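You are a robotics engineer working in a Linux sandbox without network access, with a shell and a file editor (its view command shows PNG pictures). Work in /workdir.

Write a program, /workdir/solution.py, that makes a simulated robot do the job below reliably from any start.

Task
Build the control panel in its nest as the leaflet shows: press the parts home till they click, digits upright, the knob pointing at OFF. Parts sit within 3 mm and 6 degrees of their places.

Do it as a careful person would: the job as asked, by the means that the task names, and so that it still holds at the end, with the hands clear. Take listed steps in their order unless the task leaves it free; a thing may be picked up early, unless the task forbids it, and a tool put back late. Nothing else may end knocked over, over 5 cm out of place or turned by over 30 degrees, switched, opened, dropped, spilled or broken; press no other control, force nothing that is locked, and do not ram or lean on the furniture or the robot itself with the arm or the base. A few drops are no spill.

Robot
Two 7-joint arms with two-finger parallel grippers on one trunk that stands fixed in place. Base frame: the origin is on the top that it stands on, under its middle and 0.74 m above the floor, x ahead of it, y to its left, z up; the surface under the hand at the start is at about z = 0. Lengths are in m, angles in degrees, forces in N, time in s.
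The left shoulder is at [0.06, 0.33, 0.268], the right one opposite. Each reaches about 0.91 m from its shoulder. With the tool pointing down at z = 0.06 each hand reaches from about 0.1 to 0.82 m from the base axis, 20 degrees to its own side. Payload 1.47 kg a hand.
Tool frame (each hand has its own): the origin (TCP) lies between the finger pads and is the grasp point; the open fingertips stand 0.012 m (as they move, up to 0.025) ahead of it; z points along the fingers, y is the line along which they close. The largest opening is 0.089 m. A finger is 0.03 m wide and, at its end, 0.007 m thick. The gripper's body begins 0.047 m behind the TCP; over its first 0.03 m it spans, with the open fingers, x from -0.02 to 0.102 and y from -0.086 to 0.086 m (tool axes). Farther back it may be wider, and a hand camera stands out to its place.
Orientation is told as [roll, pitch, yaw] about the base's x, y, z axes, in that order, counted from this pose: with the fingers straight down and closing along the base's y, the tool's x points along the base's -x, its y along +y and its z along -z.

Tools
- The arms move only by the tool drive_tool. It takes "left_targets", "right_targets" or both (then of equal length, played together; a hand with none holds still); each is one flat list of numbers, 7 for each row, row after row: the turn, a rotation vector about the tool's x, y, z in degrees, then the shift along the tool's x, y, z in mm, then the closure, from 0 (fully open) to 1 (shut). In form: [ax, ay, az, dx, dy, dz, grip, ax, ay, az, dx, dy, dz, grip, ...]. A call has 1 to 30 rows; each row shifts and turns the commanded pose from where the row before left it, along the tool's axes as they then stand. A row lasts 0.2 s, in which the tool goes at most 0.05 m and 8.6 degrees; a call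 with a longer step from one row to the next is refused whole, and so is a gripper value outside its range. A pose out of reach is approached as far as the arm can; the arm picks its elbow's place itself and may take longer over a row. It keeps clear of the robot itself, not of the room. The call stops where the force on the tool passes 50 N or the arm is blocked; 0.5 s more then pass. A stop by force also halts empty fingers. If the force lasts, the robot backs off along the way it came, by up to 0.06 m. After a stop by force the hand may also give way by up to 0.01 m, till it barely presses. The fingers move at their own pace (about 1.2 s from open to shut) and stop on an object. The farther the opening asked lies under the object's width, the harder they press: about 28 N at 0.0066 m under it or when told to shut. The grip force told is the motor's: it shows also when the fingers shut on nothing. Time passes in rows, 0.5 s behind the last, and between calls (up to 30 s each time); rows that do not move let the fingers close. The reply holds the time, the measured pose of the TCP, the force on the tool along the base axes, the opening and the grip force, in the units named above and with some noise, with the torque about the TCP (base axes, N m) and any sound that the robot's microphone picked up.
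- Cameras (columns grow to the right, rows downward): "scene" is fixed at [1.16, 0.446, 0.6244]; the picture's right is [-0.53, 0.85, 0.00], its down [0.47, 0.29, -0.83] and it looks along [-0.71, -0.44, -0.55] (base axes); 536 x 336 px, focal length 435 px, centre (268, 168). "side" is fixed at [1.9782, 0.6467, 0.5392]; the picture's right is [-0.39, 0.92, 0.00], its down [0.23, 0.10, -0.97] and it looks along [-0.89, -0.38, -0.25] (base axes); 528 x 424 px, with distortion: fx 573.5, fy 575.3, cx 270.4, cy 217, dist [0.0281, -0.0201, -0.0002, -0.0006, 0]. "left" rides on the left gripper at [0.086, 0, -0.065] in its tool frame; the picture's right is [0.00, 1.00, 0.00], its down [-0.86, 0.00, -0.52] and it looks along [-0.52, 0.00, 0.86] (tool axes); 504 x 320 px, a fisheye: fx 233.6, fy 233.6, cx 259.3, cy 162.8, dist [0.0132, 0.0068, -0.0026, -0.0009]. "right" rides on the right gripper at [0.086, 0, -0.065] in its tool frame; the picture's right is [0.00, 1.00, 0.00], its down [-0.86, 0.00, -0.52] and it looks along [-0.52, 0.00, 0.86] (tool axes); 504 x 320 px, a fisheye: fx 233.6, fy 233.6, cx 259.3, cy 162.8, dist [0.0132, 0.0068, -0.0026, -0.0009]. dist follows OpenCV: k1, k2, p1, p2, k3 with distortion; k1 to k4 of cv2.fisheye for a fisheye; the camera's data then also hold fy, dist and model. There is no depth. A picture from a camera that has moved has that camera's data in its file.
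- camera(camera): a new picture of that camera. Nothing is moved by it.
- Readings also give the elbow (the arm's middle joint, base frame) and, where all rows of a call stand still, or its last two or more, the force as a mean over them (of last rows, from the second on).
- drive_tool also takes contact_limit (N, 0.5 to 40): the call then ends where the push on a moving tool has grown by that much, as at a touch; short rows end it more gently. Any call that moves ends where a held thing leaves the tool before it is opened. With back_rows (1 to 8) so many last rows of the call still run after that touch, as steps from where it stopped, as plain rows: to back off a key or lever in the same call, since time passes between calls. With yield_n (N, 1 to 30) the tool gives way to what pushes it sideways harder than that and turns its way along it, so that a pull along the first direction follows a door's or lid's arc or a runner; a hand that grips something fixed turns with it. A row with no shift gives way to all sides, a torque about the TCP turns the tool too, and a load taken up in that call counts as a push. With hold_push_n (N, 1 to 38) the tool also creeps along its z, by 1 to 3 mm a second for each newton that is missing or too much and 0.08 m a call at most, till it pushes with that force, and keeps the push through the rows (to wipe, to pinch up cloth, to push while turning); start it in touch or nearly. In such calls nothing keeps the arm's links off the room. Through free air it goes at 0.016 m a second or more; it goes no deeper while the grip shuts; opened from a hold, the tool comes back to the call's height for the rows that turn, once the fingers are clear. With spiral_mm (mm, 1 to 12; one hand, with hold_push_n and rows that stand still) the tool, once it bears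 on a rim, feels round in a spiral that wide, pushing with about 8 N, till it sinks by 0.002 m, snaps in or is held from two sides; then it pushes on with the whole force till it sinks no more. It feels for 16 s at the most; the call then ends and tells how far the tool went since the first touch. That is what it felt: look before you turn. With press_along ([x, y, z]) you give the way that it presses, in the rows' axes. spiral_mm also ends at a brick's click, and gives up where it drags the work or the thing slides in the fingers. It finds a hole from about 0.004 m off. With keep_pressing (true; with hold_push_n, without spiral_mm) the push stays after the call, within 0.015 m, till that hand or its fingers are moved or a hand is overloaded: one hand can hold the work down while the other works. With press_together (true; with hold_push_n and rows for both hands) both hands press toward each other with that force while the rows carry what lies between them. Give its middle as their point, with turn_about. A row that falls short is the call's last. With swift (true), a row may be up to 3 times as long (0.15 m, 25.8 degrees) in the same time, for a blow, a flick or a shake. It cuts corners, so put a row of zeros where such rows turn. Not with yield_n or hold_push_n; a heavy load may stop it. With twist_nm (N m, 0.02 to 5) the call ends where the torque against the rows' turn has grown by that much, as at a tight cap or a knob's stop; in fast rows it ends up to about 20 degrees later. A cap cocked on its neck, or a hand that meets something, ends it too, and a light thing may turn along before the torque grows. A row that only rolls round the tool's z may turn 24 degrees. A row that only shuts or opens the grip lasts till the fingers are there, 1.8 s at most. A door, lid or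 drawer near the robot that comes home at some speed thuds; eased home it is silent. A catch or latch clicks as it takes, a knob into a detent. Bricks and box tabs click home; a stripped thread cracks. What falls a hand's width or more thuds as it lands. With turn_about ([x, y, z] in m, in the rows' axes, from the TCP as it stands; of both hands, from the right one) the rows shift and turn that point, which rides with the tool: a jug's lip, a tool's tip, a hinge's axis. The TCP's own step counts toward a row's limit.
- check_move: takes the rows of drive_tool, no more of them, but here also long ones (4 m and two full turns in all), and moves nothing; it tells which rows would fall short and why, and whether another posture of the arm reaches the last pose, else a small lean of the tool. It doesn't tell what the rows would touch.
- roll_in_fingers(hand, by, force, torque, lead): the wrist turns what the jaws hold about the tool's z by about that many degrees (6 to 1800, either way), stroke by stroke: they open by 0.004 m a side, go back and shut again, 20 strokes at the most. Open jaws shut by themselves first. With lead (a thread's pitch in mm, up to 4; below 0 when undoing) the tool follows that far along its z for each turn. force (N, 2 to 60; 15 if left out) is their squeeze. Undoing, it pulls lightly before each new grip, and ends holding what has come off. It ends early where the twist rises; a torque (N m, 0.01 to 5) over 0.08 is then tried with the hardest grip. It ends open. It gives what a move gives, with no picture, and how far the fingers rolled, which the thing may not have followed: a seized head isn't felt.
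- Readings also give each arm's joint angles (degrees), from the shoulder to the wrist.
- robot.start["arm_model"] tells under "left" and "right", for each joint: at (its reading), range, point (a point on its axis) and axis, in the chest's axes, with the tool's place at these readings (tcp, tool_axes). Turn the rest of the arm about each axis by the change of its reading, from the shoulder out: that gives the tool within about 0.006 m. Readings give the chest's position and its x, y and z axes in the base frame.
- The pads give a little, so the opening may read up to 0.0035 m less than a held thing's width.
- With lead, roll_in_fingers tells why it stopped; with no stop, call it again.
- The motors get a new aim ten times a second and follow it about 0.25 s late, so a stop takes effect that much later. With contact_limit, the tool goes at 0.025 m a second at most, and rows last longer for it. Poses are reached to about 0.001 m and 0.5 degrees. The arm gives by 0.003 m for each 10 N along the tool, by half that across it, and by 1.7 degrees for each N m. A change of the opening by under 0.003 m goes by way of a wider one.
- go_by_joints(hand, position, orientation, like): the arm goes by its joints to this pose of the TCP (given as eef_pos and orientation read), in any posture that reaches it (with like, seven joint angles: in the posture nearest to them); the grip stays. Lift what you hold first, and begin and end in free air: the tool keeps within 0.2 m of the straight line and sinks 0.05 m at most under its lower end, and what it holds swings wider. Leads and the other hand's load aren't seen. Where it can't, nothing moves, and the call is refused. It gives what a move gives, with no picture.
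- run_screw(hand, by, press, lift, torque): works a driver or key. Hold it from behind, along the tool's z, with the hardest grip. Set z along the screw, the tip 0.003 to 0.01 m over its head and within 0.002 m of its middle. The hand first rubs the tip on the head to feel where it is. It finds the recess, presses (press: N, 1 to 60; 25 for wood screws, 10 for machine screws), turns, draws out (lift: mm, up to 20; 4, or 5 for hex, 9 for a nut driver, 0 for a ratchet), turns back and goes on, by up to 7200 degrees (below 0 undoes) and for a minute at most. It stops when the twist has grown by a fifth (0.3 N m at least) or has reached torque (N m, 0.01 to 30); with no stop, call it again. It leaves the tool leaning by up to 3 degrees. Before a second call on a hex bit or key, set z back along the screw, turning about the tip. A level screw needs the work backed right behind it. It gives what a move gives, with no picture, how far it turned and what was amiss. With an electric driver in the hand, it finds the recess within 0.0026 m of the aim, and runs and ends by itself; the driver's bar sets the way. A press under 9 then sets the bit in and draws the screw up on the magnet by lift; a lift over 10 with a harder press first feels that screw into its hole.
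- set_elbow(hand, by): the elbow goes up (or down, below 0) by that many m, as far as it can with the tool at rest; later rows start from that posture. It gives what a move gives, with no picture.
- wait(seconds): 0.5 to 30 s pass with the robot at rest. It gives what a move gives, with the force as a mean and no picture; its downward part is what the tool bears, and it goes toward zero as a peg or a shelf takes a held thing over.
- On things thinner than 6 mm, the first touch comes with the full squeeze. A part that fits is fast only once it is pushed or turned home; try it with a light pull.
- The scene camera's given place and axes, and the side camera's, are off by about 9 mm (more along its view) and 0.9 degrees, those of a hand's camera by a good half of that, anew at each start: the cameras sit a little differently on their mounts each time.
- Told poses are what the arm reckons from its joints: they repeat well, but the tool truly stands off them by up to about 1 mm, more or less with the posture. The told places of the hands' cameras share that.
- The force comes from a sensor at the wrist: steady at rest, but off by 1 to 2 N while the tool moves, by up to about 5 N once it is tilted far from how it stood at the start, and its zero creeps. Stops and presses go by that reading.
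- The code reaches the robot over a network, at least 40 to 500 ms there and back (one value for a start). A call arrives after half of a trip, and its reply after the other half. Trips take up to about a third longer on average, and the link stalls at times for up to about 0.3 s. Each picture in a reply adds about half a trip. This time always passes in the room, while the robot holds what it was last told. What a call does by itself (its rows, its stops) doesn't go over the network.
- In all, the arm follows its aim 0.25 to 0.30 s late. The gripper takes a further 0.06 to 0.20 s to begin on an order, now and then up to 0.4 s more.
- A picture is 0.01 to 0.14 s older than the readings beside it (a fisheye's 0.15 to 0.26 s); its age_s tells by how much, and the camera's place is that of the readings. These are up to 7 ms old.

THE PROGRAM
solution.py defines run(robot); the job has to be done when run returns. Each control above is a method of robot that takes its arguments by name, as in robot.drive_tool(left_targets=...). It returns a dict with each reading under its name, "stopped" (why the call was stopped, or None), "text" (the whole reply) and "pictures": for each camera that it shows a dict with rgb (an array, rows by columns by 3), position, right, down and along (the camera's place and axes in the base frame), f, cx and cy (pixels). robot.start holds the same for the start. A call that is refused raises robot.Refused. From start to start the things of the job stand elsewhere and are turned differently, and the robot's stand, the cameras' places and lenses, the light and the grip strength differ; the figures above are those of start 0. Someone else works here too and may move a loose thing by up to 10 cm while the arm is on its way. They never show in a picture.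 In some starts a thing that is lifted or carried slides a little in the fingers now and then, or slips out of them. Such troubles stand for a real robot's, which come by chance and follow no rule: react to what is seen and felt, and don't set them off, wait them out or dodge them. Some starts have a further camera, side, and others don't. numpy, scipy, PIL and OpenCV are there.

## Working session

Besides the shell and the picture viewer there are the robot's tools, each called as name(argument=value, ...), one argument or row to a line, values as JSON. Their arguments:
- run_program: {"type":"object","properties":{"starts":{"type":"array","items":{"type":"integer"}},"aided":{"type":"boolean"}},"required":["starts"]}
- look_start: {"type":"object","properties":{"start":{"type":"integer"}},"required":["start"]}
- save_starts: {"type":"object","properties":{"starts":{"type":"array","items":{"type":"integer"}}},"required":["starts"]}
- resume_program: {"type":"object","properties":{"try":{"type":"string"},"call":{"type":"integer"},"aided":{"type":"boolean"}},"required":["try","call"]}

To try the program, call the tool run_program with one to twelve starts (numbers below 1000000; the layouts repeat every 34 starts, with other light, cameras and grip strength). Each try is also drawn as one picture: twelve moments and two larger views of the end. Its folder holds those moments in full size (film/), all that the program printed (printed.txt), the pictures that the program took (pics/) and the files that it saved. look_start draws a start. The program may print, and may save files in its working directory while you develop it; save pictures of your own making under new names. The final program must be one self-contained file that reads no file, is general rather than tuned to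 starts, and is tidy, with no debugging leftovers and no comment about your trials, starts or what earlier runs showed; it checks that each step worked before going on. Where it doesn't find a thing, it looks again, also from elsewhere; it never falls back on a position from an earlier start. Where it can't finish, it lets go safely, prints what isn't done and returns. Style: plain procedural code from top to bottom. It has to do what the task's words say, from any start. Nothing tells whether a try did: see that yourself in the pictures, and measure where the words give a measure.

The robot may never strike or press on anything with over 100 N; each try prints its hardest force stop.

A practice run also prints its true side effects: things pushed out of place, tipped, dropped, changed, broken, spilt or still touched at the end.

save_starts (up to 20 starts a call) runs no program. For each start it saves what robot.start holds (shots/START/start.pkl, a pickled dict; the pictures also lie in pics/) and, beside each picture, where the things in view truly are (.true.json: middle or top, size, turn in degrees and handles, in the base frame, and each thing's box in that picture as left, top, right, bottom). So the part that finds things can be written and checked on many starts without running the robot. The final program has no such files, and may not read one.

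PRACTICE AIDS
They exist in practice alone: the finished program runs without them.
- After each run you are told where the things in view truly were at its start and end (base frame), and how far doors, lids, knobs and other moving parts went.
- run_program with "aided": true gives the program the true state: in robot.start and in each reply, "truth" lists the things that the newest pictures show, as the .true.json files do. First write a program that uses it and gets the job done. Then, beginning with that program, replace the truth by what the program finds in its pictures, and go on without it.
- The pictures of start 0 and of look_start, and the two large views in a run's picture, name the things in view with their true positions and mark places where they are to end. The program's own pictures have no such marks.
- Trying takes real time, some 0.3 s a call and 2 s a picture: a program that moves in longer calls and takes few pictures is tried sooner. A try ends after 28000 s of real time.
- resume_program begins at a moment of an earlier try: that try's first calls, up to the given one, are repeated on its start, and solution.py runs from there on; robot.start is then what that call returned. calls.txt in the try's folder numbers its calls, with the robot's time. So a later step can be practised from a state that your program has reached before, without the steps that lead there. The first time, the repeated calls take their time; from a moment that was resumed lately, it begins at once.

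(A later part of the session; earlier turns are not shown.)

View /workdir/tmp/a.jpg

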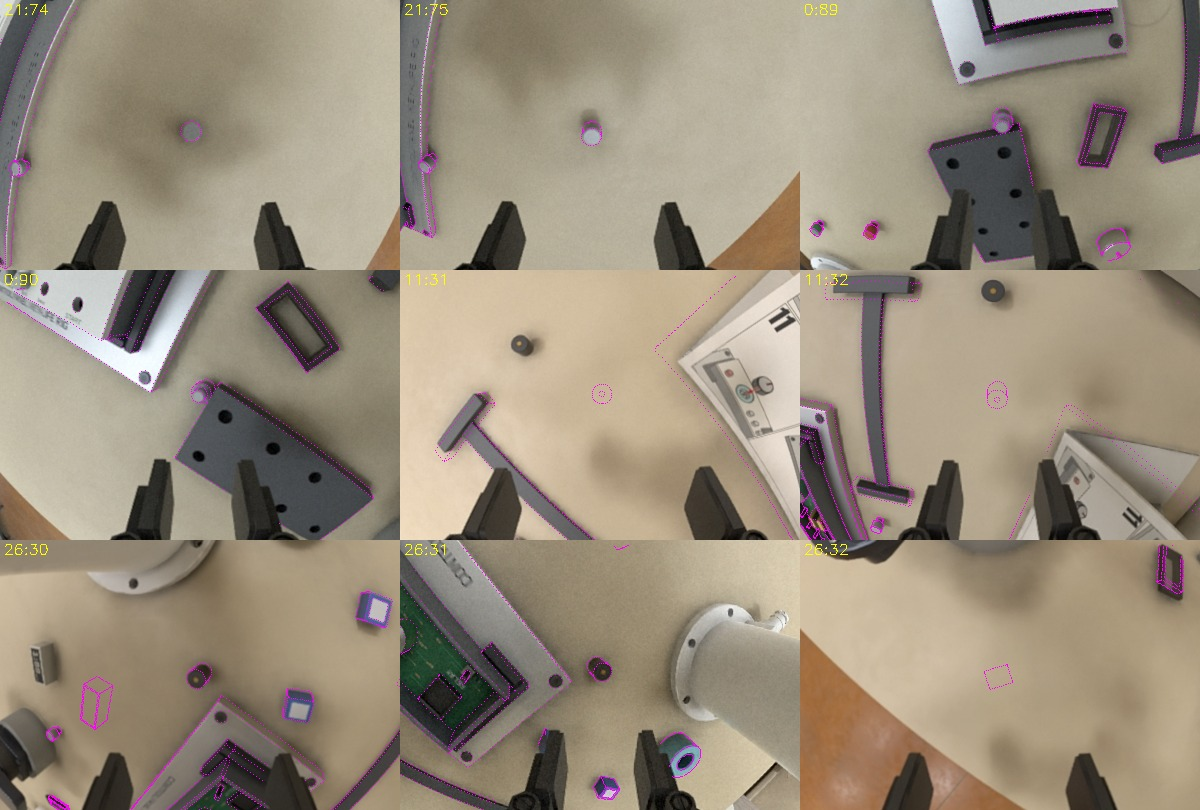

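```bash
cd /workdir; wc -l src/*.py; cat tmp/mk.sh
```

```text
   20 src/00_head.py
  135 src/10_geometry.py
   99 src/20_parts.py
   73 src/30_arms.py
   19 src/35_gripper.py
   67 src/37_room.py
  210 src/40_vision.py
  143 src/50_finding.py
  163 src/60_moves.py
  148 src/70_survey.py
  145 src/75_grips.py
  183 src/80_handling.py
   47 src/xbase.py
 1452 total
#!/bin/bash
cat src/[0-9]*.py src/xbase.py $1 > solution.py
python -c "import solution"
```

```bash
cd /workdir; cat src/10_geometry.py src/20_parts.py
```

```text
# ------------------------------------------------------------------ geometry

def pose_of(position=(0.0, 0.0, 0.0), rotation=np.eye(3)):
    pose = np.zeros(np.shape(position)[:-1] + (4, 4))
    pose[..., :3, :3], pose[..., :3, 3], pose[..., 3, 3] = rotation[..., :3, :3], position, 1
    return pose


def turn(axes, degrees):
    return pose_of(rotation=Rotation.from_euler(axes, degrees, degrees=True).as_matrix())


def shift(x=0.0, y=0.0, z=0.0):
    return pose_of((x, y, z))


def carry(pose, points):
    """Points of a pose's own frame, in the frame that the pose is given in."""
    return np.asarray(points) @ pose[:3, :3].T + pose[:3, 3]


def local(pose, points):
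    return (np.asarray(points) - pose[:3, 3]) @ pose[:3, :3]


def nudged(pose, step):
    """The pose shifted by step[:3] and turned on the spot by the rotation vector step[3:]."""
    return pose_of(pose[..., :3, 3] + step[..., :3], Rotation.from_rotvec(step[..., 3:]).as_matrix() @ pose[..., :3, :3])


def difference(a, b):
    """The step that takes pose a to pose b."""
    return np.r_[b[:3, 3] - a[:3, 3], Rotation.from_matrix(b[:3, :3] @ a[:3, :3].T).as_rotvec()]


def yaw_of(pose):
    return np.degrees(np.arctan2(pose[1, 0], pose[0, 0]))


def tilt_of(pose):
    return np.degrees(np.arccos(np.clip(pose[2, 2], -1, 1)))


def wrapped(degrees, period=360.0):
    return (degrees + period / 2) % period - period / 2


def unit(vectors):
    return vectors / (norm(vectors, axis=-1, keepdims=True) + 1e-12)


def box(x, y, length, width, bottom, top):
    """A solid is (is it round, centre, half sizes), upright in its thing's frame."""
    return False, np.array([x, y, (bottom + top) / 2]), np.array([length, width, top - bottom]) / 2


def drum(x, y, diameter, bottom, top):
    return (True,) + box(x, y, diameter, diameter, bottom, top)[1:]


def gap_to(solids, points):
    """Signed distance from each point to the nearest of the solids."""
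    is_round, centre, half = (np.array(values).T[..., None] for values in zip(*solids))
    x, y, z = np.abs(points.reshape(-1, 3).T[:, None] - centre)
    over = np.array([np.where(is_round, np.sqrt(x * x + y * y), x), np.where(is_round, 0, y), z]) - half
    return (np.sqrt((np.maximum(over, 0) ** 2).sum(0)) + np.minimum(over.max(0), 0)).min(0).reshape(points.shape[:-1])


def normals_at(solids, points):
    return unit(gap_to(solids, points[:, None] + 1e-3 * np.eye(3)) - gap_to(solids, points)[:, None])


def free_share(solids, eye, points, grow):
    """What share of the way from the eye to each point lies before the solids, grown by so much."""
    ray = points - eye + 1e-7
    share = np.ones(ray.shape[:-1])
    for is_round, centre, half in solids:
        start, half, enter, leave = eye - centre, half + grow, 0, share
        if is_round:
            square = ray[..., 0] ** 2 + ray[..., 1] ** 2
            along = ray[..., 0] * start[..., 0] + ray[..., 1] * start[..., 1]
            root = np.sqrt(np.maximum(along ** 2 - square * ((start[..., :2] ** 2).sum(-1) - half[0] ** 2), 0))
            enter, leave = np.maximum((-along - root) / square, 0), np.minimum((-along + root) / square, share)
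        for axis in range(2 * is_round, 3):
            middle, span = -start[..., axis] / ray[..., axis], half[axis] / np.abs(ray[..., axis])
            enter, leave = np.maximum(enter, middle - span), np.minimum(leave, middle + span)
        share = np.where(enter < leave, enter, share)
    return share


def hidden_by(solids, eye, points, grow):
    return free_share(solids, eye, points, grow) < 1


def edges_of(solids, spacing):
    """Points along the solids' edges, and the edges' directions there. A flat solid is one outline."""
    points, directions = [], []
    for is_round, centre, half in solids:
        levels = (-half[2], half[2]) if half[2] else (0.0,)
        if is_round:
            angle = np.linspace(0, 2 * np.pi, max(8, int(2 * np.pi * half[0] / spacing)), endpoint=False)
            for z in levels:
                points.append(centre + np.c_[half[0] * np.cos(angle), half[0] * np.sin(angle), 0 * angle + z])
                directions.append(np.c_[-np.sin(angle), np.cos(angle), 0 * angle])
            continue
        for axis in range(3 if half[2] > 2 else 2):
            count = max(3, int(2 * half[axis] / spacing))
            spans = [(-half[0], half[0]), (-half[1], half[1]), levels]
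            spans[axis] = np.linspace(-half[axis], half[axis], 2 * count + 1)[1::2]
            points.append(centre + np.array(list(product(*spans))))
            directions.append(np.tile(np.eye(3)[axis], (len(points[-1]), 1)))
    return np.vstack(points), np.vstack(directions)


def flanks_of(solids, eye):
    """Points on the two lines where each round solid's wall turns away from the eye."""
    points = [np.zeros((0, 3))]
    for is_round, centre, half in solids:
        away = eye[:2] - centre[:2]
        if is_round and half[2] > 2 and norm(away) > 2 * half[0]:
            heights = np.linspace(-half[2], half[2], int(1.3 * half[2]) + 2)[1:-1]
            for side in (-1, 1):
                angle = np.arctan2(away[1], away[0]) + side * np.arccos(half[0] / norm(away))
                points.append([centre + (half[0] * np.cos(angle), half[0] * np.sin(angle), z) for z in heights])
    return np.vstack(points)


def skin_of(solids, middle, size):
    """Points strewn over the surface of solids that fill a box of this middle and size, and the normals there."""
    points = middle + size * dice.uniform(-0.5, 0.5, (4000, 3))
    points = points[gap_to(solids, points) < 0][:300 if size[0] > 100 else 120]
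    outward = normals_at(solids, points)
    return points - gap_to(solids, points)[:, None] * outward, outward


# ------------------------------------------------------------------ the things on the bench
# A thing's frame has its origin under its middle. Seen from the panel's front, x is to the right.

# Means and spreads of the logarithms of green, red / green and blue / green, counted from the table's.
COLOURS = {
    "table": ((-0.1, 0.01, -0.02), (0.3, 0.035, 0.055)),
    "pale": ((0.15, -0.07, 0.16), (0.3, 0.05, 0.07)),
    "dark": ((-0.95, -0.06, 0.13), (0.35, 0.09, 0.16)),
    "green": ((-0.4, -0.6, -0.2), (0.5, 0.25, 0.15)),
    "cyan": ((0.0, -0.45, 0.24), (0.4, 0.13, 0.08)),
    "blue": ((-0.7, -0.25, 0.56), (0.5, 0.16, 0.18)),
    "red": ((-0.7, 0.8, 0.05), (0.6, 0.27, 0.2)),
}


def kind_of(period, **paint):
    """A kind of thing from its solids, grouped by colour. Flat solids are marks on the others.

    The period is the turn after which it looks the same, 0 for a round thing.
    """
    shapes = [shape for group in paint.values() for shape in group]
    solids = [shape for shape in shapes if shape[2][2]]
    corners = np.array([centre + sign * half for _, centre, half in solids for sign in (-1, 1)])
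    size, middle = np.ptp(corners, axis=0), (corners.min(0) + corners.max(0)) / 2
    skin, outward = skin_of(solids, middle, size)
    colours = np.full(len(skin), -1)
    for colour, group in paint.items():
        colours[gap_to(group, skin) < 0.1] = list(COLOURS).index(colour) if colour in COLOURS else -1
    return SimpleNamespace(solids=solids, marks=[shape for shape in shapes if not shape[2][2]],
                           size=size, middle=middle, period=period, large=size[0] > 100,
                           edges=edges_of(shapes, max(size.max() / 120, 3.0 if size[0] > 100 else 1.5)),
                           skin=skin[colours >= 0], outward=outward[colours >= 0], colours=colours[colours >= 0])


def thing_at(name, pose, kind=None):
    return SimpleNamespace(name=name, pose=pose, kind=kind or KINDS[name], views=[], seated=False)


def middle_of(thing):
    return carry(thing.pose, thing.kind.middle)


def button(diameter):
    return [drum(0, 0, diameter, 7, 18), drum(0, 0, 8.6, 0, 7)]


BUTTON_XS = (-24, 2, 28, 54, 80, 118, -120)
KINDS = {
    "nest": kind_of(360, pale=[box(0, -5, 349, 113, 0, 12)],
                    dark=[box(x, 0, 8.4, 59.2, 12, 21.2) for x in (-149.8, 149.8)]
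                    + [box(x, y, 38.2, 7.9, 12, 21.2) for x in (-134.9, 134.9) for y in (-33.55, 33.55)]
                    + [drum(x, y, 10, 12.4, 12.4) for x in (-166, 166) for y in (43, -53)]),
    "leaflet": kind_of(360, pale=[box(0, 150, 450, 310, -5, 5)]),
    "tray": kind_of(180, dark=[box(0, 0, 150, 70, 0, 12.5)]),
    "rack": kind_of(180, dark=[box(x, 0, 12, 68, 0, 15) for x in (-97, 97)] + [box(0, 0, 182, 16, 0, 3)]),
    "housing": kind_of(180, dark=[box(0, y, 290, 3, 0, 30) for y in (-27.5, 27.5)]
                       + [box(x, 0, 3, 52, 0, 30) for x in (-143.5, 143.5)] + [box(0, 0, 284, 52, 0, 3)]),
    "board": kind_of(360, green=[box(0, 0, 283, 51, 0, 3)],
                     dark=[box(-118, 11, 20.8, 23, 3, 8.5), box(120, 11, 20.8, 23, 3, 8.5),
                           drum(88, 11, 19, 3, 8.5), box(40, 11, 49, 25, 3, 8.5)],
                     other=[box(-17.5, 8, 22, 20, 3, 20.5), drum(-72, 0, 20, 3, 21), drum(-72, 0, 6, 21, 41)]
                     + [drum(x, -16, 4, 7, 21.3) for x in BUTTON_XS]),
    "fascia": kind_of(360, pale=[box(0, 0, 290, 58, 6, 12)],
                      other=[drum(-72, 0, 42.6, 12, 12), box(40, 11, 44.6, 20.6, 12, 12)]
                      + [drum(x, -16, 9.3, 12, 12) for x in BUTTON_XS]),
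    "buzzer": kind_of(0, dark=[drum(0, 0, 14, 0, 17)], other=[drum(0, 0, 4, 17, 17)]),
    "relay": kind_of(180, blue=[box(0, 0, 16, 18, 0, 17)], other=[box(0, 0, 11.5, 12.5, 17, 17)]),
    "display": kind_of(360, pale=[box(0, 0, 44, 20, 0, 20)], dark=[box(0, 0, 41, 17, 20, 20)]),
    "ring": kind_of(0, cyan=[drum(0, 0, 42, 0, 26)], other=[drum(0, 0, 21, 26, 26)]),
    "grey button": kind_of(0, pale=button(14)),
    "green button": kind_of(0, green=button(15)),
    "red button": kind_of(0, red=button(14)),
    "window": kind_of(180, dark=[box(0, 0, 50, 26, 4, 11)], other=[box(0, 0, 44, 20, 0, 4), box(0, 0, 42.7, 19, 11, 11)]),
    "knob": kind_of(360, pale=[drum(0, 0, 35, 0, 20)], other=[box(0, 10.5, 2.5, 13, 20, 20)]),
}

# Where the parts belong in the nest's frame, in the order of the leaflet.
SEATS = [(name, shift(x, y, z)) for name, x, y, z in (
    ("housing", 0, 0, 12), ("board", 0, 0, 19.2),
    ("buzzer", 88, 11, 24), ("relay", 120, 11, 24), ("relay", -118, 11, 24),
    ("display", 40, 11, 24), ("ring", -72, 0, 22.2), ("fascia", 0, 0, 36),
    *[("grey button", x, -16, 40.5) for x in BUTTON_XS[:5]],
    ("green button", 118, -16, 40.5), ("red button", -120, -16, 40.5),
    ("window", 40, 11, 44), ("knob", -72, 0, 49))]
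PARTS = [name for name, _ in SEATS]
SMALL_PARTS = [name for name in dict.fromkeys(PARTS) if not KINDS[name].large]
PERCHED = ("board", "fascia")
TINTS = {"buzzer": (1, 0, -1), "display": (0, 1, 0), "knob": (1, -1, 0)}
SILENT = ("housing", "board", "ring")
GAUDY = ("relay", "ring", "green button", "red button")


def rests_of(kind):
    """The poses in which a thing can lie with its middle above the origin, upright first."""
    tips = [(0, 0), (90, 0), (180, 0)] + [(0, 90)] * (not kind.solids[0][0])
    return [shift(z=np.abs(turn("xy", tip)[2, :3]) @ kind.size / 2) @ turn("xy", tip) @ pose_of(-kind.middle)
            for tip in tips[:1 if kind.large else None]]
```

```bash
cd /workdir; cat src/00_head.py src/30_arms.py src/35_gripper.py src/37_room.py src/40_vision.py
```

```text
"""Builds the control panel in its nest, step by step as the leaflet shows.

Lengths are in mm and angles in degrees. A pose is a 4 x 4 matrix in the base frame.
"""
from contextlib import suppress
from functools import lru_cache
from heapq import heappop, heappush
from itertools import islice, product
from types import SimpleNamespace

import cv2
import numpy as np
from numpy.linalg import inv, norm
from scipy.spatial.transform import Rotation

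# The robot, its newest readings and all that is known of the bench.
job = SimpleNamespace()
dice = np.random.default_rng(1)


# ------------------------------------------------------------------ the arms

SIDE = {"left": 1, "right": -1}
OTHER = {"left": "right", "right": "left"}
SHOULDER = {hand: np.array([60.0, 330.0 * side, 267.9]) for hand, side in SIDE.items()}
SIGNS = {hand: np.array([-side, 1] * 3 + [-side]) for hand, side in SIDE.items()}
LINKS = np.array([(0, 0, 0), (0, 0, 0), (0, 0, 293), (52.5, 0, 0), (-77.5, 0, 342.5), (0, 0, 0), (-76, 0, 97)])
FLANGE = shift(z=149.8) @ turn("z", 180)
JOINT_RANGE = np.array([(-175, -116, -175, -3, -175, -95, -175), (175, 118, 175, 181, 175, 178, 175)])
DOWN = turn("y", 180)
WIDEST = 88.8
CAMERA = shift(86.3, 0, -65) @ turn("zy", (90, -31.15))


def link_poses(hand, joints):
    """For each row of joint angles the poses of the seven links and, last, of the tool."""
    angles = np.radians(np.atleast_2d(joints) * SIGNS[hand])
    pose, poses = pose_of(SHOULDER[hand]), []
    for index, link in enumerate(LINKS):
        a, b = (2, 0) if index % 2 else (0, 1)
        step = np.tile(pose_of(link), (len(angles), 1, 1))
        step[:, a, a] = step[:, b, b] = np.cos(angles[:, index])
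        step[:, b, a] = np.sin(angles[:, index])
        step[:, a, b] = -step[:, b, a]
        pose = pose @ step
        poses.append(pose)
    return np.stack(poses + [pose @ FLANGE], 1)


def in_range(joints, margin):
    return np.all((joints > JOINT_RANGE[0] + margin) & (joints < JOINT_RANGE[1] - margin), -1)


def awkwardness(joints):
    """Least with the elbow straight above the line from shoulder to wrist and no joint near its end."""
    return ((joints[..., 2] / 60) ** 2 + (joints[..., 4] / 90) ** 2 + np.maximum(joints[..., 3] - 160, 0) / 8
            + np.maximum(np.abs(joints[..., 6]) - 150, 0) / 10 + np.maximum(45 - joints[..., 3], 0) / 15)


def postures(hand, tool):
    """Joint angles that put the tool at this pose, the easiest first. The wrist's place round the tool is free."""
    swing = np.radians([0] + [side * angle for angle in (5, 12, 20, 30, 45, 60, 80, 100) for side in (1, -1)])[:, None]
    z7 = tool[:3, 2]
    behind = tool[:3, 3] - (FLANGE[2, 3] + LINKS[6, 2]) * z7 - SHOULDER[hand]
    inward = unit(np.cross((-behind[1], behind[0], 0), z7))
    x6 = np.cos(swing) * inward + np.sin(swing) * np.cross(z7, inward)
    y6 = np.cross(z7, x6)
    wrist = behind - LINKS[6, 0] * x6
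    upper, fore = LINKS[2, 2] + 1j * LINKS[3, 0], LINKS[4, 2] + 1j * LINKS[4, 0]
    bend = ((wrist ** 2).sum(1) - abs(upper) ** 2 - abs(fore) ** 2) / (2 * abs(upper * fore))
    q4 = np.arccos(np.clip(bend, -1, 1)) + np.angle(upper / fore)
    lean = np.angle(fore + upper * np.exp(-1j * q4))[:, None]
    line = unit(wrist)
    along = (y6 * line).sum(1, keepdims=True)
    across = unit(y6 - along * line)
    share = -along / np.tan(lean) / np.sqrt(1 - along ** 2 + 1e-12)
    aside = share * across + np.sqrt(np.maximum(1 - share ** 2, 0)) * np.cross(line, across)
    z4, x4 = np.cos(lean) * line + np.sin(lean) * aside, np.sin(lean) * line - np.cos(lean) * aside
    y4 = np.cross(z4, x4)
    z3 = np.cos(q4)[:, None] * z4 - np.sin(q4)[:, None] * x4
    x3 = np.cross(y4, z3)
    q3 = np.arctan(-y4[:, 2] / (x3[:, 2] + 1e-9))
    y2 = np.sin(q3)[:, None] * x3 + np.cos(q3)[:, None] * y4
    q1 = np.arctan2(-y2[:, 0], y2[:, 1])
    q2 = np.arctan2(z3[:, 0] * np.cos(q1) + z3[:, 1] * np.sin(q1), z3[:, 2])
    q5 = np.arctan2(-(y6 * x4).sum(1), (y6 * y4).sum(1))
    q6 = np.arctan2(np.cross(y6, z4) @ z7, z4 @ z7)
    q7 = np.arctan2(-y6 @ tool[:3, 0], -x6 @ tool[:3, 0])
    joints = np.degrees(np.c_[q1, q2, q3, q4, q5, q6, q7]) * SIGNS[hand]
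    joints = joints[(np.abs(bend) < 0.998) & (np.abs(share[:, 0]) < 1) & in_range(joints, 4)]
    return joints[np.argsort(awkwardness(joints))]


def finger_tip(opening):
    """How far the fingertips stand ahead of the TCP."""
    return np.sqrt(55 ** 2 - (35.5 - (WIDEST - opening) / 2) ** 2) - 30


@lru_cache
def gripper_kind(opening):
    """Fingers, links, body and camera in the tool's frame."""
    tip = finger_tip(opening)
    finger = [(30, 0, 7, 43, 0), (16, 7, 12, 43, 7), (20, 0, 22, 55, 38), (24, 0, 36, 72, 52)]
    return kind_of(360, dark=[box(0, side * (opening + inner + outer) / 2, width, outer - inner, tip - back, tip - front)
                              for width, inner, outer, back, front in finger for side in (-1, 1)]
                   + [box(0, 0, 44, 104, -110, -46), box(-9, 0, 100, 108, -150, -69), box(72, 0, 82, 36, -104, -51)])


def gripper_at(tool, opening):
    return thing_at("gripper", tool, gripper_kind(round(opening)))


# ------------------------------------------------------------------ room to move

# Balls that wrap the right arm: link, centre in that link's frame, radius. The left arm is its mirror image.
BALLS = np.array([
    (1, 0, 75, 0, 54), (1, 0, 72, 60, 48), (1, 0, 45, 125, 50), (1, 0, 10, 180, 48), (1, 0, 0, 235, 46),
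    (2, 25, 0, -25, 48), (3, 0, 0, 0, 48), (3, 0, -65, 0, 52), (3, -35, -62, 45, 44), (3, -62, -40, 105, 44),
    (3, -77, -8, 165, 42), (4, 0, -5, -120, 42), (4, 0, -40, -65, 42), (4, 0, -48, 0, 44), (5, 0, 15, 0, 44),
    (5, -76, 0, 0, 48), (5, -76, 0, 55, 46), (6, 0, 0, 15, 50)])
KINDS["column"] = kind_of(360, other=[drum(0, 0, 128, 0, 12), drum(0, 0, 104, 12, 325), box(-70, 0, 64, 56, 0, 60)])
KINDS["pole foot"] = kind_of(360, other=[drum(0, 0, 102, 0, 42), drum(0, 0, 78, 42, 86), box(-16, 0, 192, 48, 86, 108)])
KINDS["pole"] = kind_of(0, other=[drum(0, 0, 40, 0, 700)])
STAND = [("column", shift(60, 330)), ("column", shift(60, -330)), ("pole foot", shift()),
         ("pole", shift(-5, 0, 108) @ turn("y", -13))]
KINDS["wall and meter"] = kind_of(360, other=[box(0, 580, 2400, 100, 0, 900), box(-440, 370, 220, 290, 0, 110)])
PARKED = {hand: postures(hand, shift(280, 330 * side, 430) @ turn("z", 180) @ DOWN)[0] for hand, side in SIDE.items()}
IDLE_ARM = {hand: thing_at("arm", np.eye(4), kind_of(360, other=[
    box(-50, -290 * side, 350, 200, 200, 560), box(90, -350 * side, 620, 220, 400, 740)])) for hand, side in SIDE.items()}
AMPLE = 20.0


def gap_between(a, b, gap=AMPLE):
    """The gap between two things, as far as it is less than the given one."""
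    into = inv(b.pose) @ a.pose
    pairs = (a.kind, b.kind, into), (b.kind, a.kind, inv(into))
    if all((np.abs(carry(pose, one.middle) - other.middle) < (np.abs(pose[:3, :3]) @ one.size + other.size) / 2 + gap).all()
           for one, other, pose in pairs):
        for one, other, pose in pairs:
            points = carry(pose, np.vstack([one.edges[0], one.solids[0][1]]))
            points = points[(np.abs(points - other.middle) < other.size / 2 + gap).all(1)]
            gap = gap_to(other.solids, points).min(initial=gap)
    return gap


def lowest_of(thing):
    return carry(thing.pose, thing.kind.edges[0])[:, 2].min()


def room_round(thing, others, gap=AMPLE):
    for other in others:
        gap = gap_between(thing, other, gap)
    return gap


def all_but(*things):
    return [other for other in job.things if not any(other is thing for thing in things)]


def balls_of(hand, joints):
    links = link_poses(hand, joints)[:, BALLS[:, 0]]
    return np.einsum("kbij,bj->kbi", links[..., :3, :3], BALLS[:, 1:4] * (1, -SIDE[hand], 1)) + links[..., :3, 3]


def arm_room(hand, joints):
    """For each row of joint angles the least gap between the arm and the table, the things and its own upper part."""
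    balls, radii = balls_of(hand, joints), BALLS[:, 4]
    gaps = balls[..., 2].copy()
    for thing in job.things + [IDLE_ARM[hand]]:
        first = 4 if thing.name == "column" else 0
        if thing is not job.held[hand]:
            gaps[:, first:] = np.minimum(gaps[:, first:], gap_to(thing.kind.solids, local(thing.pose, balls[:, first:])))
    tools = inv(link_poses(hand, joints)[:, -1])
    own = gap_to(gripper_kind(88).solids[6:], np.einsum("kij,kbj->kbi", tools[:, :3, :3], balls) + tools[:, None, :3, 3])
    gaps[:, :13] = np.minimum(gaps[:, :13], own[:, :13])
    folded = norm(balls[:, :4, None] - balls[:, None, 12:], axis=-1) - radii[:4, None] - radii[12:]
    return np.minimum((gaps - radii).min(1), folded.min((1, 2)))


# ------------------------------------------------------------------ seeing with the hand cameras

def told_pose(picture):
    axes = np.array([picture["right"], picture["down"], picture["along"]]).T
    return pose_of(1000 * np.array(picture["position"]), Rotation.from_matrix(axes).as_matrix())


def tones_of(rgb):
    red, green, blue = np.log(cv2.GaussianBlur(np.float32(rgb), None, 0.7) + 12).transpose(2, 0, 1)
    return np.dstack([green, red - green, blue - green])


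def likeness(tones, mean, spread):
    return np.exp(-0.5 * (((tones - np.float32(mean)) / np.float32(spread)) ** 2).sum(-1, keepdims=True))


def table_tone(picture):
    """The commonest tone near beige."""
    tones, table = tones_of(picture["rgb"]), (5.1, 0.08, -0.2)
    for spread in (0.06, 0.04, 0.03, 0.02, 0.02, 0.02):
        weight = likeness(tones, table, (0.3, spread, spread))
        table = (weight * tones).sum((0, 1)) / weight.sum()
    return table


def colours_of(rgb, table):
    """For each pixel the chances of the colours, judged against the table round about."""
    tones = tones_of(rgb)
    small = tones[2::4, 2::4]
    weight = likeness(small, table, (0.3, 0.025, 0.025))
    near = (cv2.GaussianBlur(weight * small, None, 5) + 0.02 * table) / (cv2.GaussianBlur(weight, None, 5) + 0.02)[..., None]
    tones -= cv2.resize(near, tones.shape[1::-1])
    tones[..., 0] = np.clip(tones[..., 0], -1.2, 0.4)
    odds = np.dstack([likeness(tones, mean, spread) for mean, spread in COLOURS.values()])
    return odds / (odds.sum(-1, keepdims=True) + np.float32(1e-4))


def view_of(hand, picture, tool, opening):
    """A picture with its colours and its field of edge directions (doubled angles, as complex numbers)."""
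    rgb = np.float32(picture["rgb"])
    soft = cv2.GaussianBlur(np.sqrt(rgb + 10), None, 0.8)
    slope = cv2.Sobel(soft, -1, 1, 0) + 1j * cv2.Sobel(soft, -1, 0, 1)
    power = (np.abs(slope) ** 2).sum(-1)
    return SimpleNamespace(hand=hand, lens=picture, tool=tool, opening=opening, rgb=rgb,
                           field=(slope ** 2).sum(-1) / (power + 3 + 4 * np.median(power)),
                           colours=colours_of(rgb, job.table[hand]))


def eye_of(view):
    return pose_of(job.offset[view.hand]) @ view.tool @ job.mount[view.hand]


def fisheye(view, angle):
    return np.polyval([*view.lens["dist"][::-1], 1], angle ** 2)


def project(view, points):
    seen = local(eye_of(view), points)
    aside = np.hypot(seen[..., :1], seen[..., 1:2]) + 1e-9
    angle = np.minimum(np.arctan2(aside, seen[..., 2:]), 1.4)
    return seen[..., :2] * (view.lens["f"] * angle * fisheye(view, angle) / aside) + (view.lens["cx"], view.lens["cy"])


def sample(image, pixels):
    values = cv2.remap(image, pixels.reshape(len(pixels), -1, 2).astype(np.float32), None, cv2.INTER_CUBIC)
    return values.reshape(pixels.shape[:-1] + image.shape[2:])


def in_sight(view, points, others=()):
    """Which points the view shows, hidden neither by the fingers nor by the other things."""
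    x, y = np.moveaxis(project(view, points), -1, 0)
    seen = ((x > 5) & (y > 5) & (x < view.rgb.shape[1] - 6) & (y < view.rgb.shape[0] - 6)
            & (np.hypot(x - view.lens["cx"], y - view.lens["cy"]) < view.lens["f"]))
    eye, tool, low = eye_of(view)[:3, 3], pose_of(job.offset[view.hand]) @ view.tool, seen & (y > view.lens["cy"] - 15)
    seen[low] = ~hidden_by(gripper_at(tool, view.opening).kind.solids[:9], local(tool, eye), local(tool, points[low]), 1)
    centre = points.reshape(-1, 3).mean(0, keepdims=True)
    reach = np.abs(points - centre).max() * 1.5
    for other in others:
        hull, start = [(False, other.kind.middle, other.kind.size / 2)], local(other.pose, eye)
        if hidden_by(hull, start, local(other.pose, centre), reach)[0]:
            near = seen.copy()
            near[seen] = hidden_by(hull, start, local(other.pose, points[seen]), 0)
            seen[near] = ~hidden_by(other.kind.solids * bool(near.any()), start, local(other.pose, points[near]), -0.1)
    return seen


def agreement(kind, poses, views, others):
    """For each of these poses of a thing, how well the views show its colours and its edges (0 to 1)."""
    edges, directions = (values[::1 + len(values) // 250] for values in kind.edges)
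    probes, count = np.vstack([kind.skin, edges]), len(kind.skin)
    points = probes @ poses[:, :3, :3].transpose(0, 2, 1) + poses[:, None, :3, 3]
    ahead = points[:, count:] + 0.1 * directions @ poses[:, :3, :3].transpose(0, 2, 1)
    hits, tries = np.zeros((2, len(poses), len(probes)))
    for view in views:
        seen = in_sight(view, points, others)
        seen &= ~hidden_by(kind.solids, (inv(poses) @ eye_of(view))[:, None, :3, 3], probes, -0.15)
        pixels = project(view, points)
        along = (project(view, ahead) - pixels[:, count:]) @ (1, 1j) + 1e-9
        x, y = np.moveaxis(np.rint(pixels * seen[..., None]).astype(int), -1, 0)
        hits += seen * np.c_[view.colours[y[:, :count], x[:, :count], kind.colours],
                             -(view.field[y[:, count:], x[:, count:]] * along.conj() / along).real]
        tries += seen
    upward = np.c_[np.maximum(poses[:, 2, :3] @ kind.outward.T, 0.2), np.ones((len(poses), len(edges)))]
    return np.mean([hit.mean(1) / (tried.mean(1) + 0.03)
                    for hit, tried in zip(np.hsplit(upward * hits, [count]), np.hsplit(upward * tries, [count]))], 0)


def patch_of(view, centre, radius, floor):
    """The eye, points on the floor round and behind a small thing, and the tones that the view shows toward them."""
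    eye, index = eye_of(view), np.arange(900)
    across = radius * np.sqrt(index / 900)[:, None] * np.c_[np.cos(2.4 * index), np.sin(2.4 * index)]
    rays = centre + across @ eye[:3, :2].T - eye[:3, 3]
    points = eye[:3, 3] + rays * (floor + 1 - eye[2, 3]) / rays[:, 2:]
    seen = in_sight(view, points, job.things) | (index == 0)
    tones = sample(tones_of(view.rgb), project(view, points[seen])) * (1, 3, 3)
    return eye, points[seen], tones - tones.mean(0)


def resemblance(kind, poses, patches):
    """For each pose the share of the patches' contrast that a thing's outline, shading and marks account for."""
    shares, into = [], inv(poses)
    for eye, points, tones in patches:
        start, ends = (into @ eye)[:, None, :3, 3], points @ poses[:, :3, :3] + into[:, None, :3, 3]
        share = free_share(kind.solids, start, ends, 0)
        hits, terms = (start + share[..., None] * (ends - start))[share < 1], np.zeros(share.shape + (7,))
        marked = gap_to(kind.marks, hits) < 0.1 if kind.marks else 0 * hits[:, 0]
        terms[..., 0], terms[..., 1] = 1, np.exp(-np.abs(gap_to(kind.solids, ends)) / 5)
        terms[share < 1] = np.c_[np.ones((len(hits), 3)) * (1, 0, 1), normals_at(kind.solids, hits), marked]
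        pull = terms.transpose(0, 2, 1) @ tones
        factors = np.linalg.solve(terms.transpose(0, 2, 1) @ terms + np.eye(7), pull)
        shares.append((factors * pull).sum((1, 2)) / ((tones ** 2).sum() + 1))
    return np.mean(shares, 0)


def edge_errors(view, kind, pose, others, reach):
    """Edge points in sight, their pixels per mm across the edge, how far off the picture's edge is, and a weight."""
    eye = local(pose, eye_of(view)[:3, 3])
    flanks = flanks_of(kind.solids, eye)
    points = np.vstack([kind.edges[0], flanks])
    directions = np.vstack([kind.edges[1], np.tile((0, 0, 1), (len(flanks), 1))])
    seen = in_sight(view, carry(pose, points), others) & ~hidden_by(kind.solids, eye, points, -0.15)
    points, directions = carry(pose, points[seen]), directions[seen] @ pose[:3, :3].T
    if not len(points):
        return points, points, np.zeros(0), np.zeros(0)
    pixels = project(view, points)
    rates = 10 * (project(view, points[:, None] + 0.1 * np.eye(3)) - pixels[:, None])
    along = unit(np.einsum("ni,nij->nj", directions, rates))
    normals, steps = along[:, ::-1] * (1, -1), np.arange(-reach - 1, reach + 1.1, 0.5)
    across = pixels[:, None] + normals[:, None] * steps[:, None]
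    profile = sum(sample(view.rgb, across + k * along[:, None]) for k in (-1, 0, 1)) / 3
    slope = norm(profile[:, 2:] - profile[:, :-2], axis=-1)
    before, here, after = slope[:, :-2], slope[:, 1:-1], slope[:, 2:]
    merit = ((here >= after) & (here > before) & (here > 4)) * np.sqrt(here) * np.exp(-1.4 * (steps[2:-2] / reach) ** 2)
    best = np.arange(len(points)), merit.argmax(1)
    error = steps[2:-2][best[1]] + np.clip(
        0.25 * (before - after)[best] / np.minimum((before + after - 2 * here)[best], -1e-6), -0.5, 0.5)
    weight = (merit[best] > 0) * np.minimum(here[best] / 25, 1) / (1 + (error / (0.3 * reach)) ** 2)
    return points, np.einsum("nij,nj->ni", rates, normals), error, weight


FLAT = (20, 20, 0.001, 0.001, 0.001, 30)
FREE = (20, 20, 20, 30, 30, 30)


def fitted(kind, pose, views, others=(), slack=FLAT, axes=np.eye(4), reaches=(3, 2, 1.5, 1.5)):
    """The pose that lays a thing's edges on those of the pictures.

    Slack tells how far the given pose may be off, along and round the given axes.
    """
    both = np.kron(np.eye(2), axes[:3, :3])
    stiffness = both @ np.diag(1 / np.r_[slack[:3], np.radians(slack[3:])] ** 2) @ both.T
    if not kind.period:
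        stiffness[3:, 3:] += 1e6 * np.outer(pose[:3, 2], pose[:3, 2])
    given = pose
    for reach in reaches:
        matrix, pull = stiffness.copy(), stiffness @ difference(pose, given)
        for view in views:
            points, rates, error, weight = edge_errors(view, kind, pose, others, reach)
            rows = np.c_[rates, np.cross(points - pose[:3, 3], rates)]
            matrix += rows.T @ (rows * weight[:, None])
            pull += rows.T @ (weight * error)
        pose = nudged(pose, np.linalg.solve(matrix, pull))
    return pose


def calibrate(views, things, reaches):
    """Fits the cameras' mounts, the arms' small offsets and the given things to all views at once."""
    first = {"left": 0, "right": 9}
    stiffness = np.r_[np.tile([1.0] * 6 + [100] * 3, 2),
                      np.ravel([[1, 1, 1e9, 1e12, 1e12, 1] if thing.name == "nest" else [1] * 6 for thing in things])]
    for reach in reaches:
        matrix, pull = np.diag(stiffness), np.zeros(len(stiffness))
        for hand, at in first.items():
            pull[at + 6:at + 9] = -100 * job.offset[hand]
        for (index, thing), view in product(enumerate(things), views):
            others = [other for other in things if other is not thing]
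            points, rates, error, weight = edge_errors(view, thing.kind, thing.pose, others, reach)
            eye, rows, at = eye_of(view), np.zeros((len(points), len(pull))), first[view.hand]
            rows[:, at:at + 9] = -np.c_[rates @ eye[:3, :3], np.cross(points - eye[:3, 3], rates) @ eye[:3, :3], rates]
            rows[:, 18 + 6 * index:24 + 6 * index] = np.c_[rates, np.cross(points - thing.pose[:3, 3], rates)]
            matrix += rows.T @ (rows * weight[:, None])
            pull += rows.T @ (weight * error)
        step = np.linalg.solve(matrix, pull)
        for hand, at in first.items():
            job.mount[hand] = job.mount[hand] @ nudged(np.eye(4), step[at:at + 6])
            job.offset[hand] = job.offset[hand] + step[at + 6:at + 9]
        for thing, change in zip(things, step[18:].reshape(-1, 6)):
            thing.pose = nudged(thing.pose, change)
```

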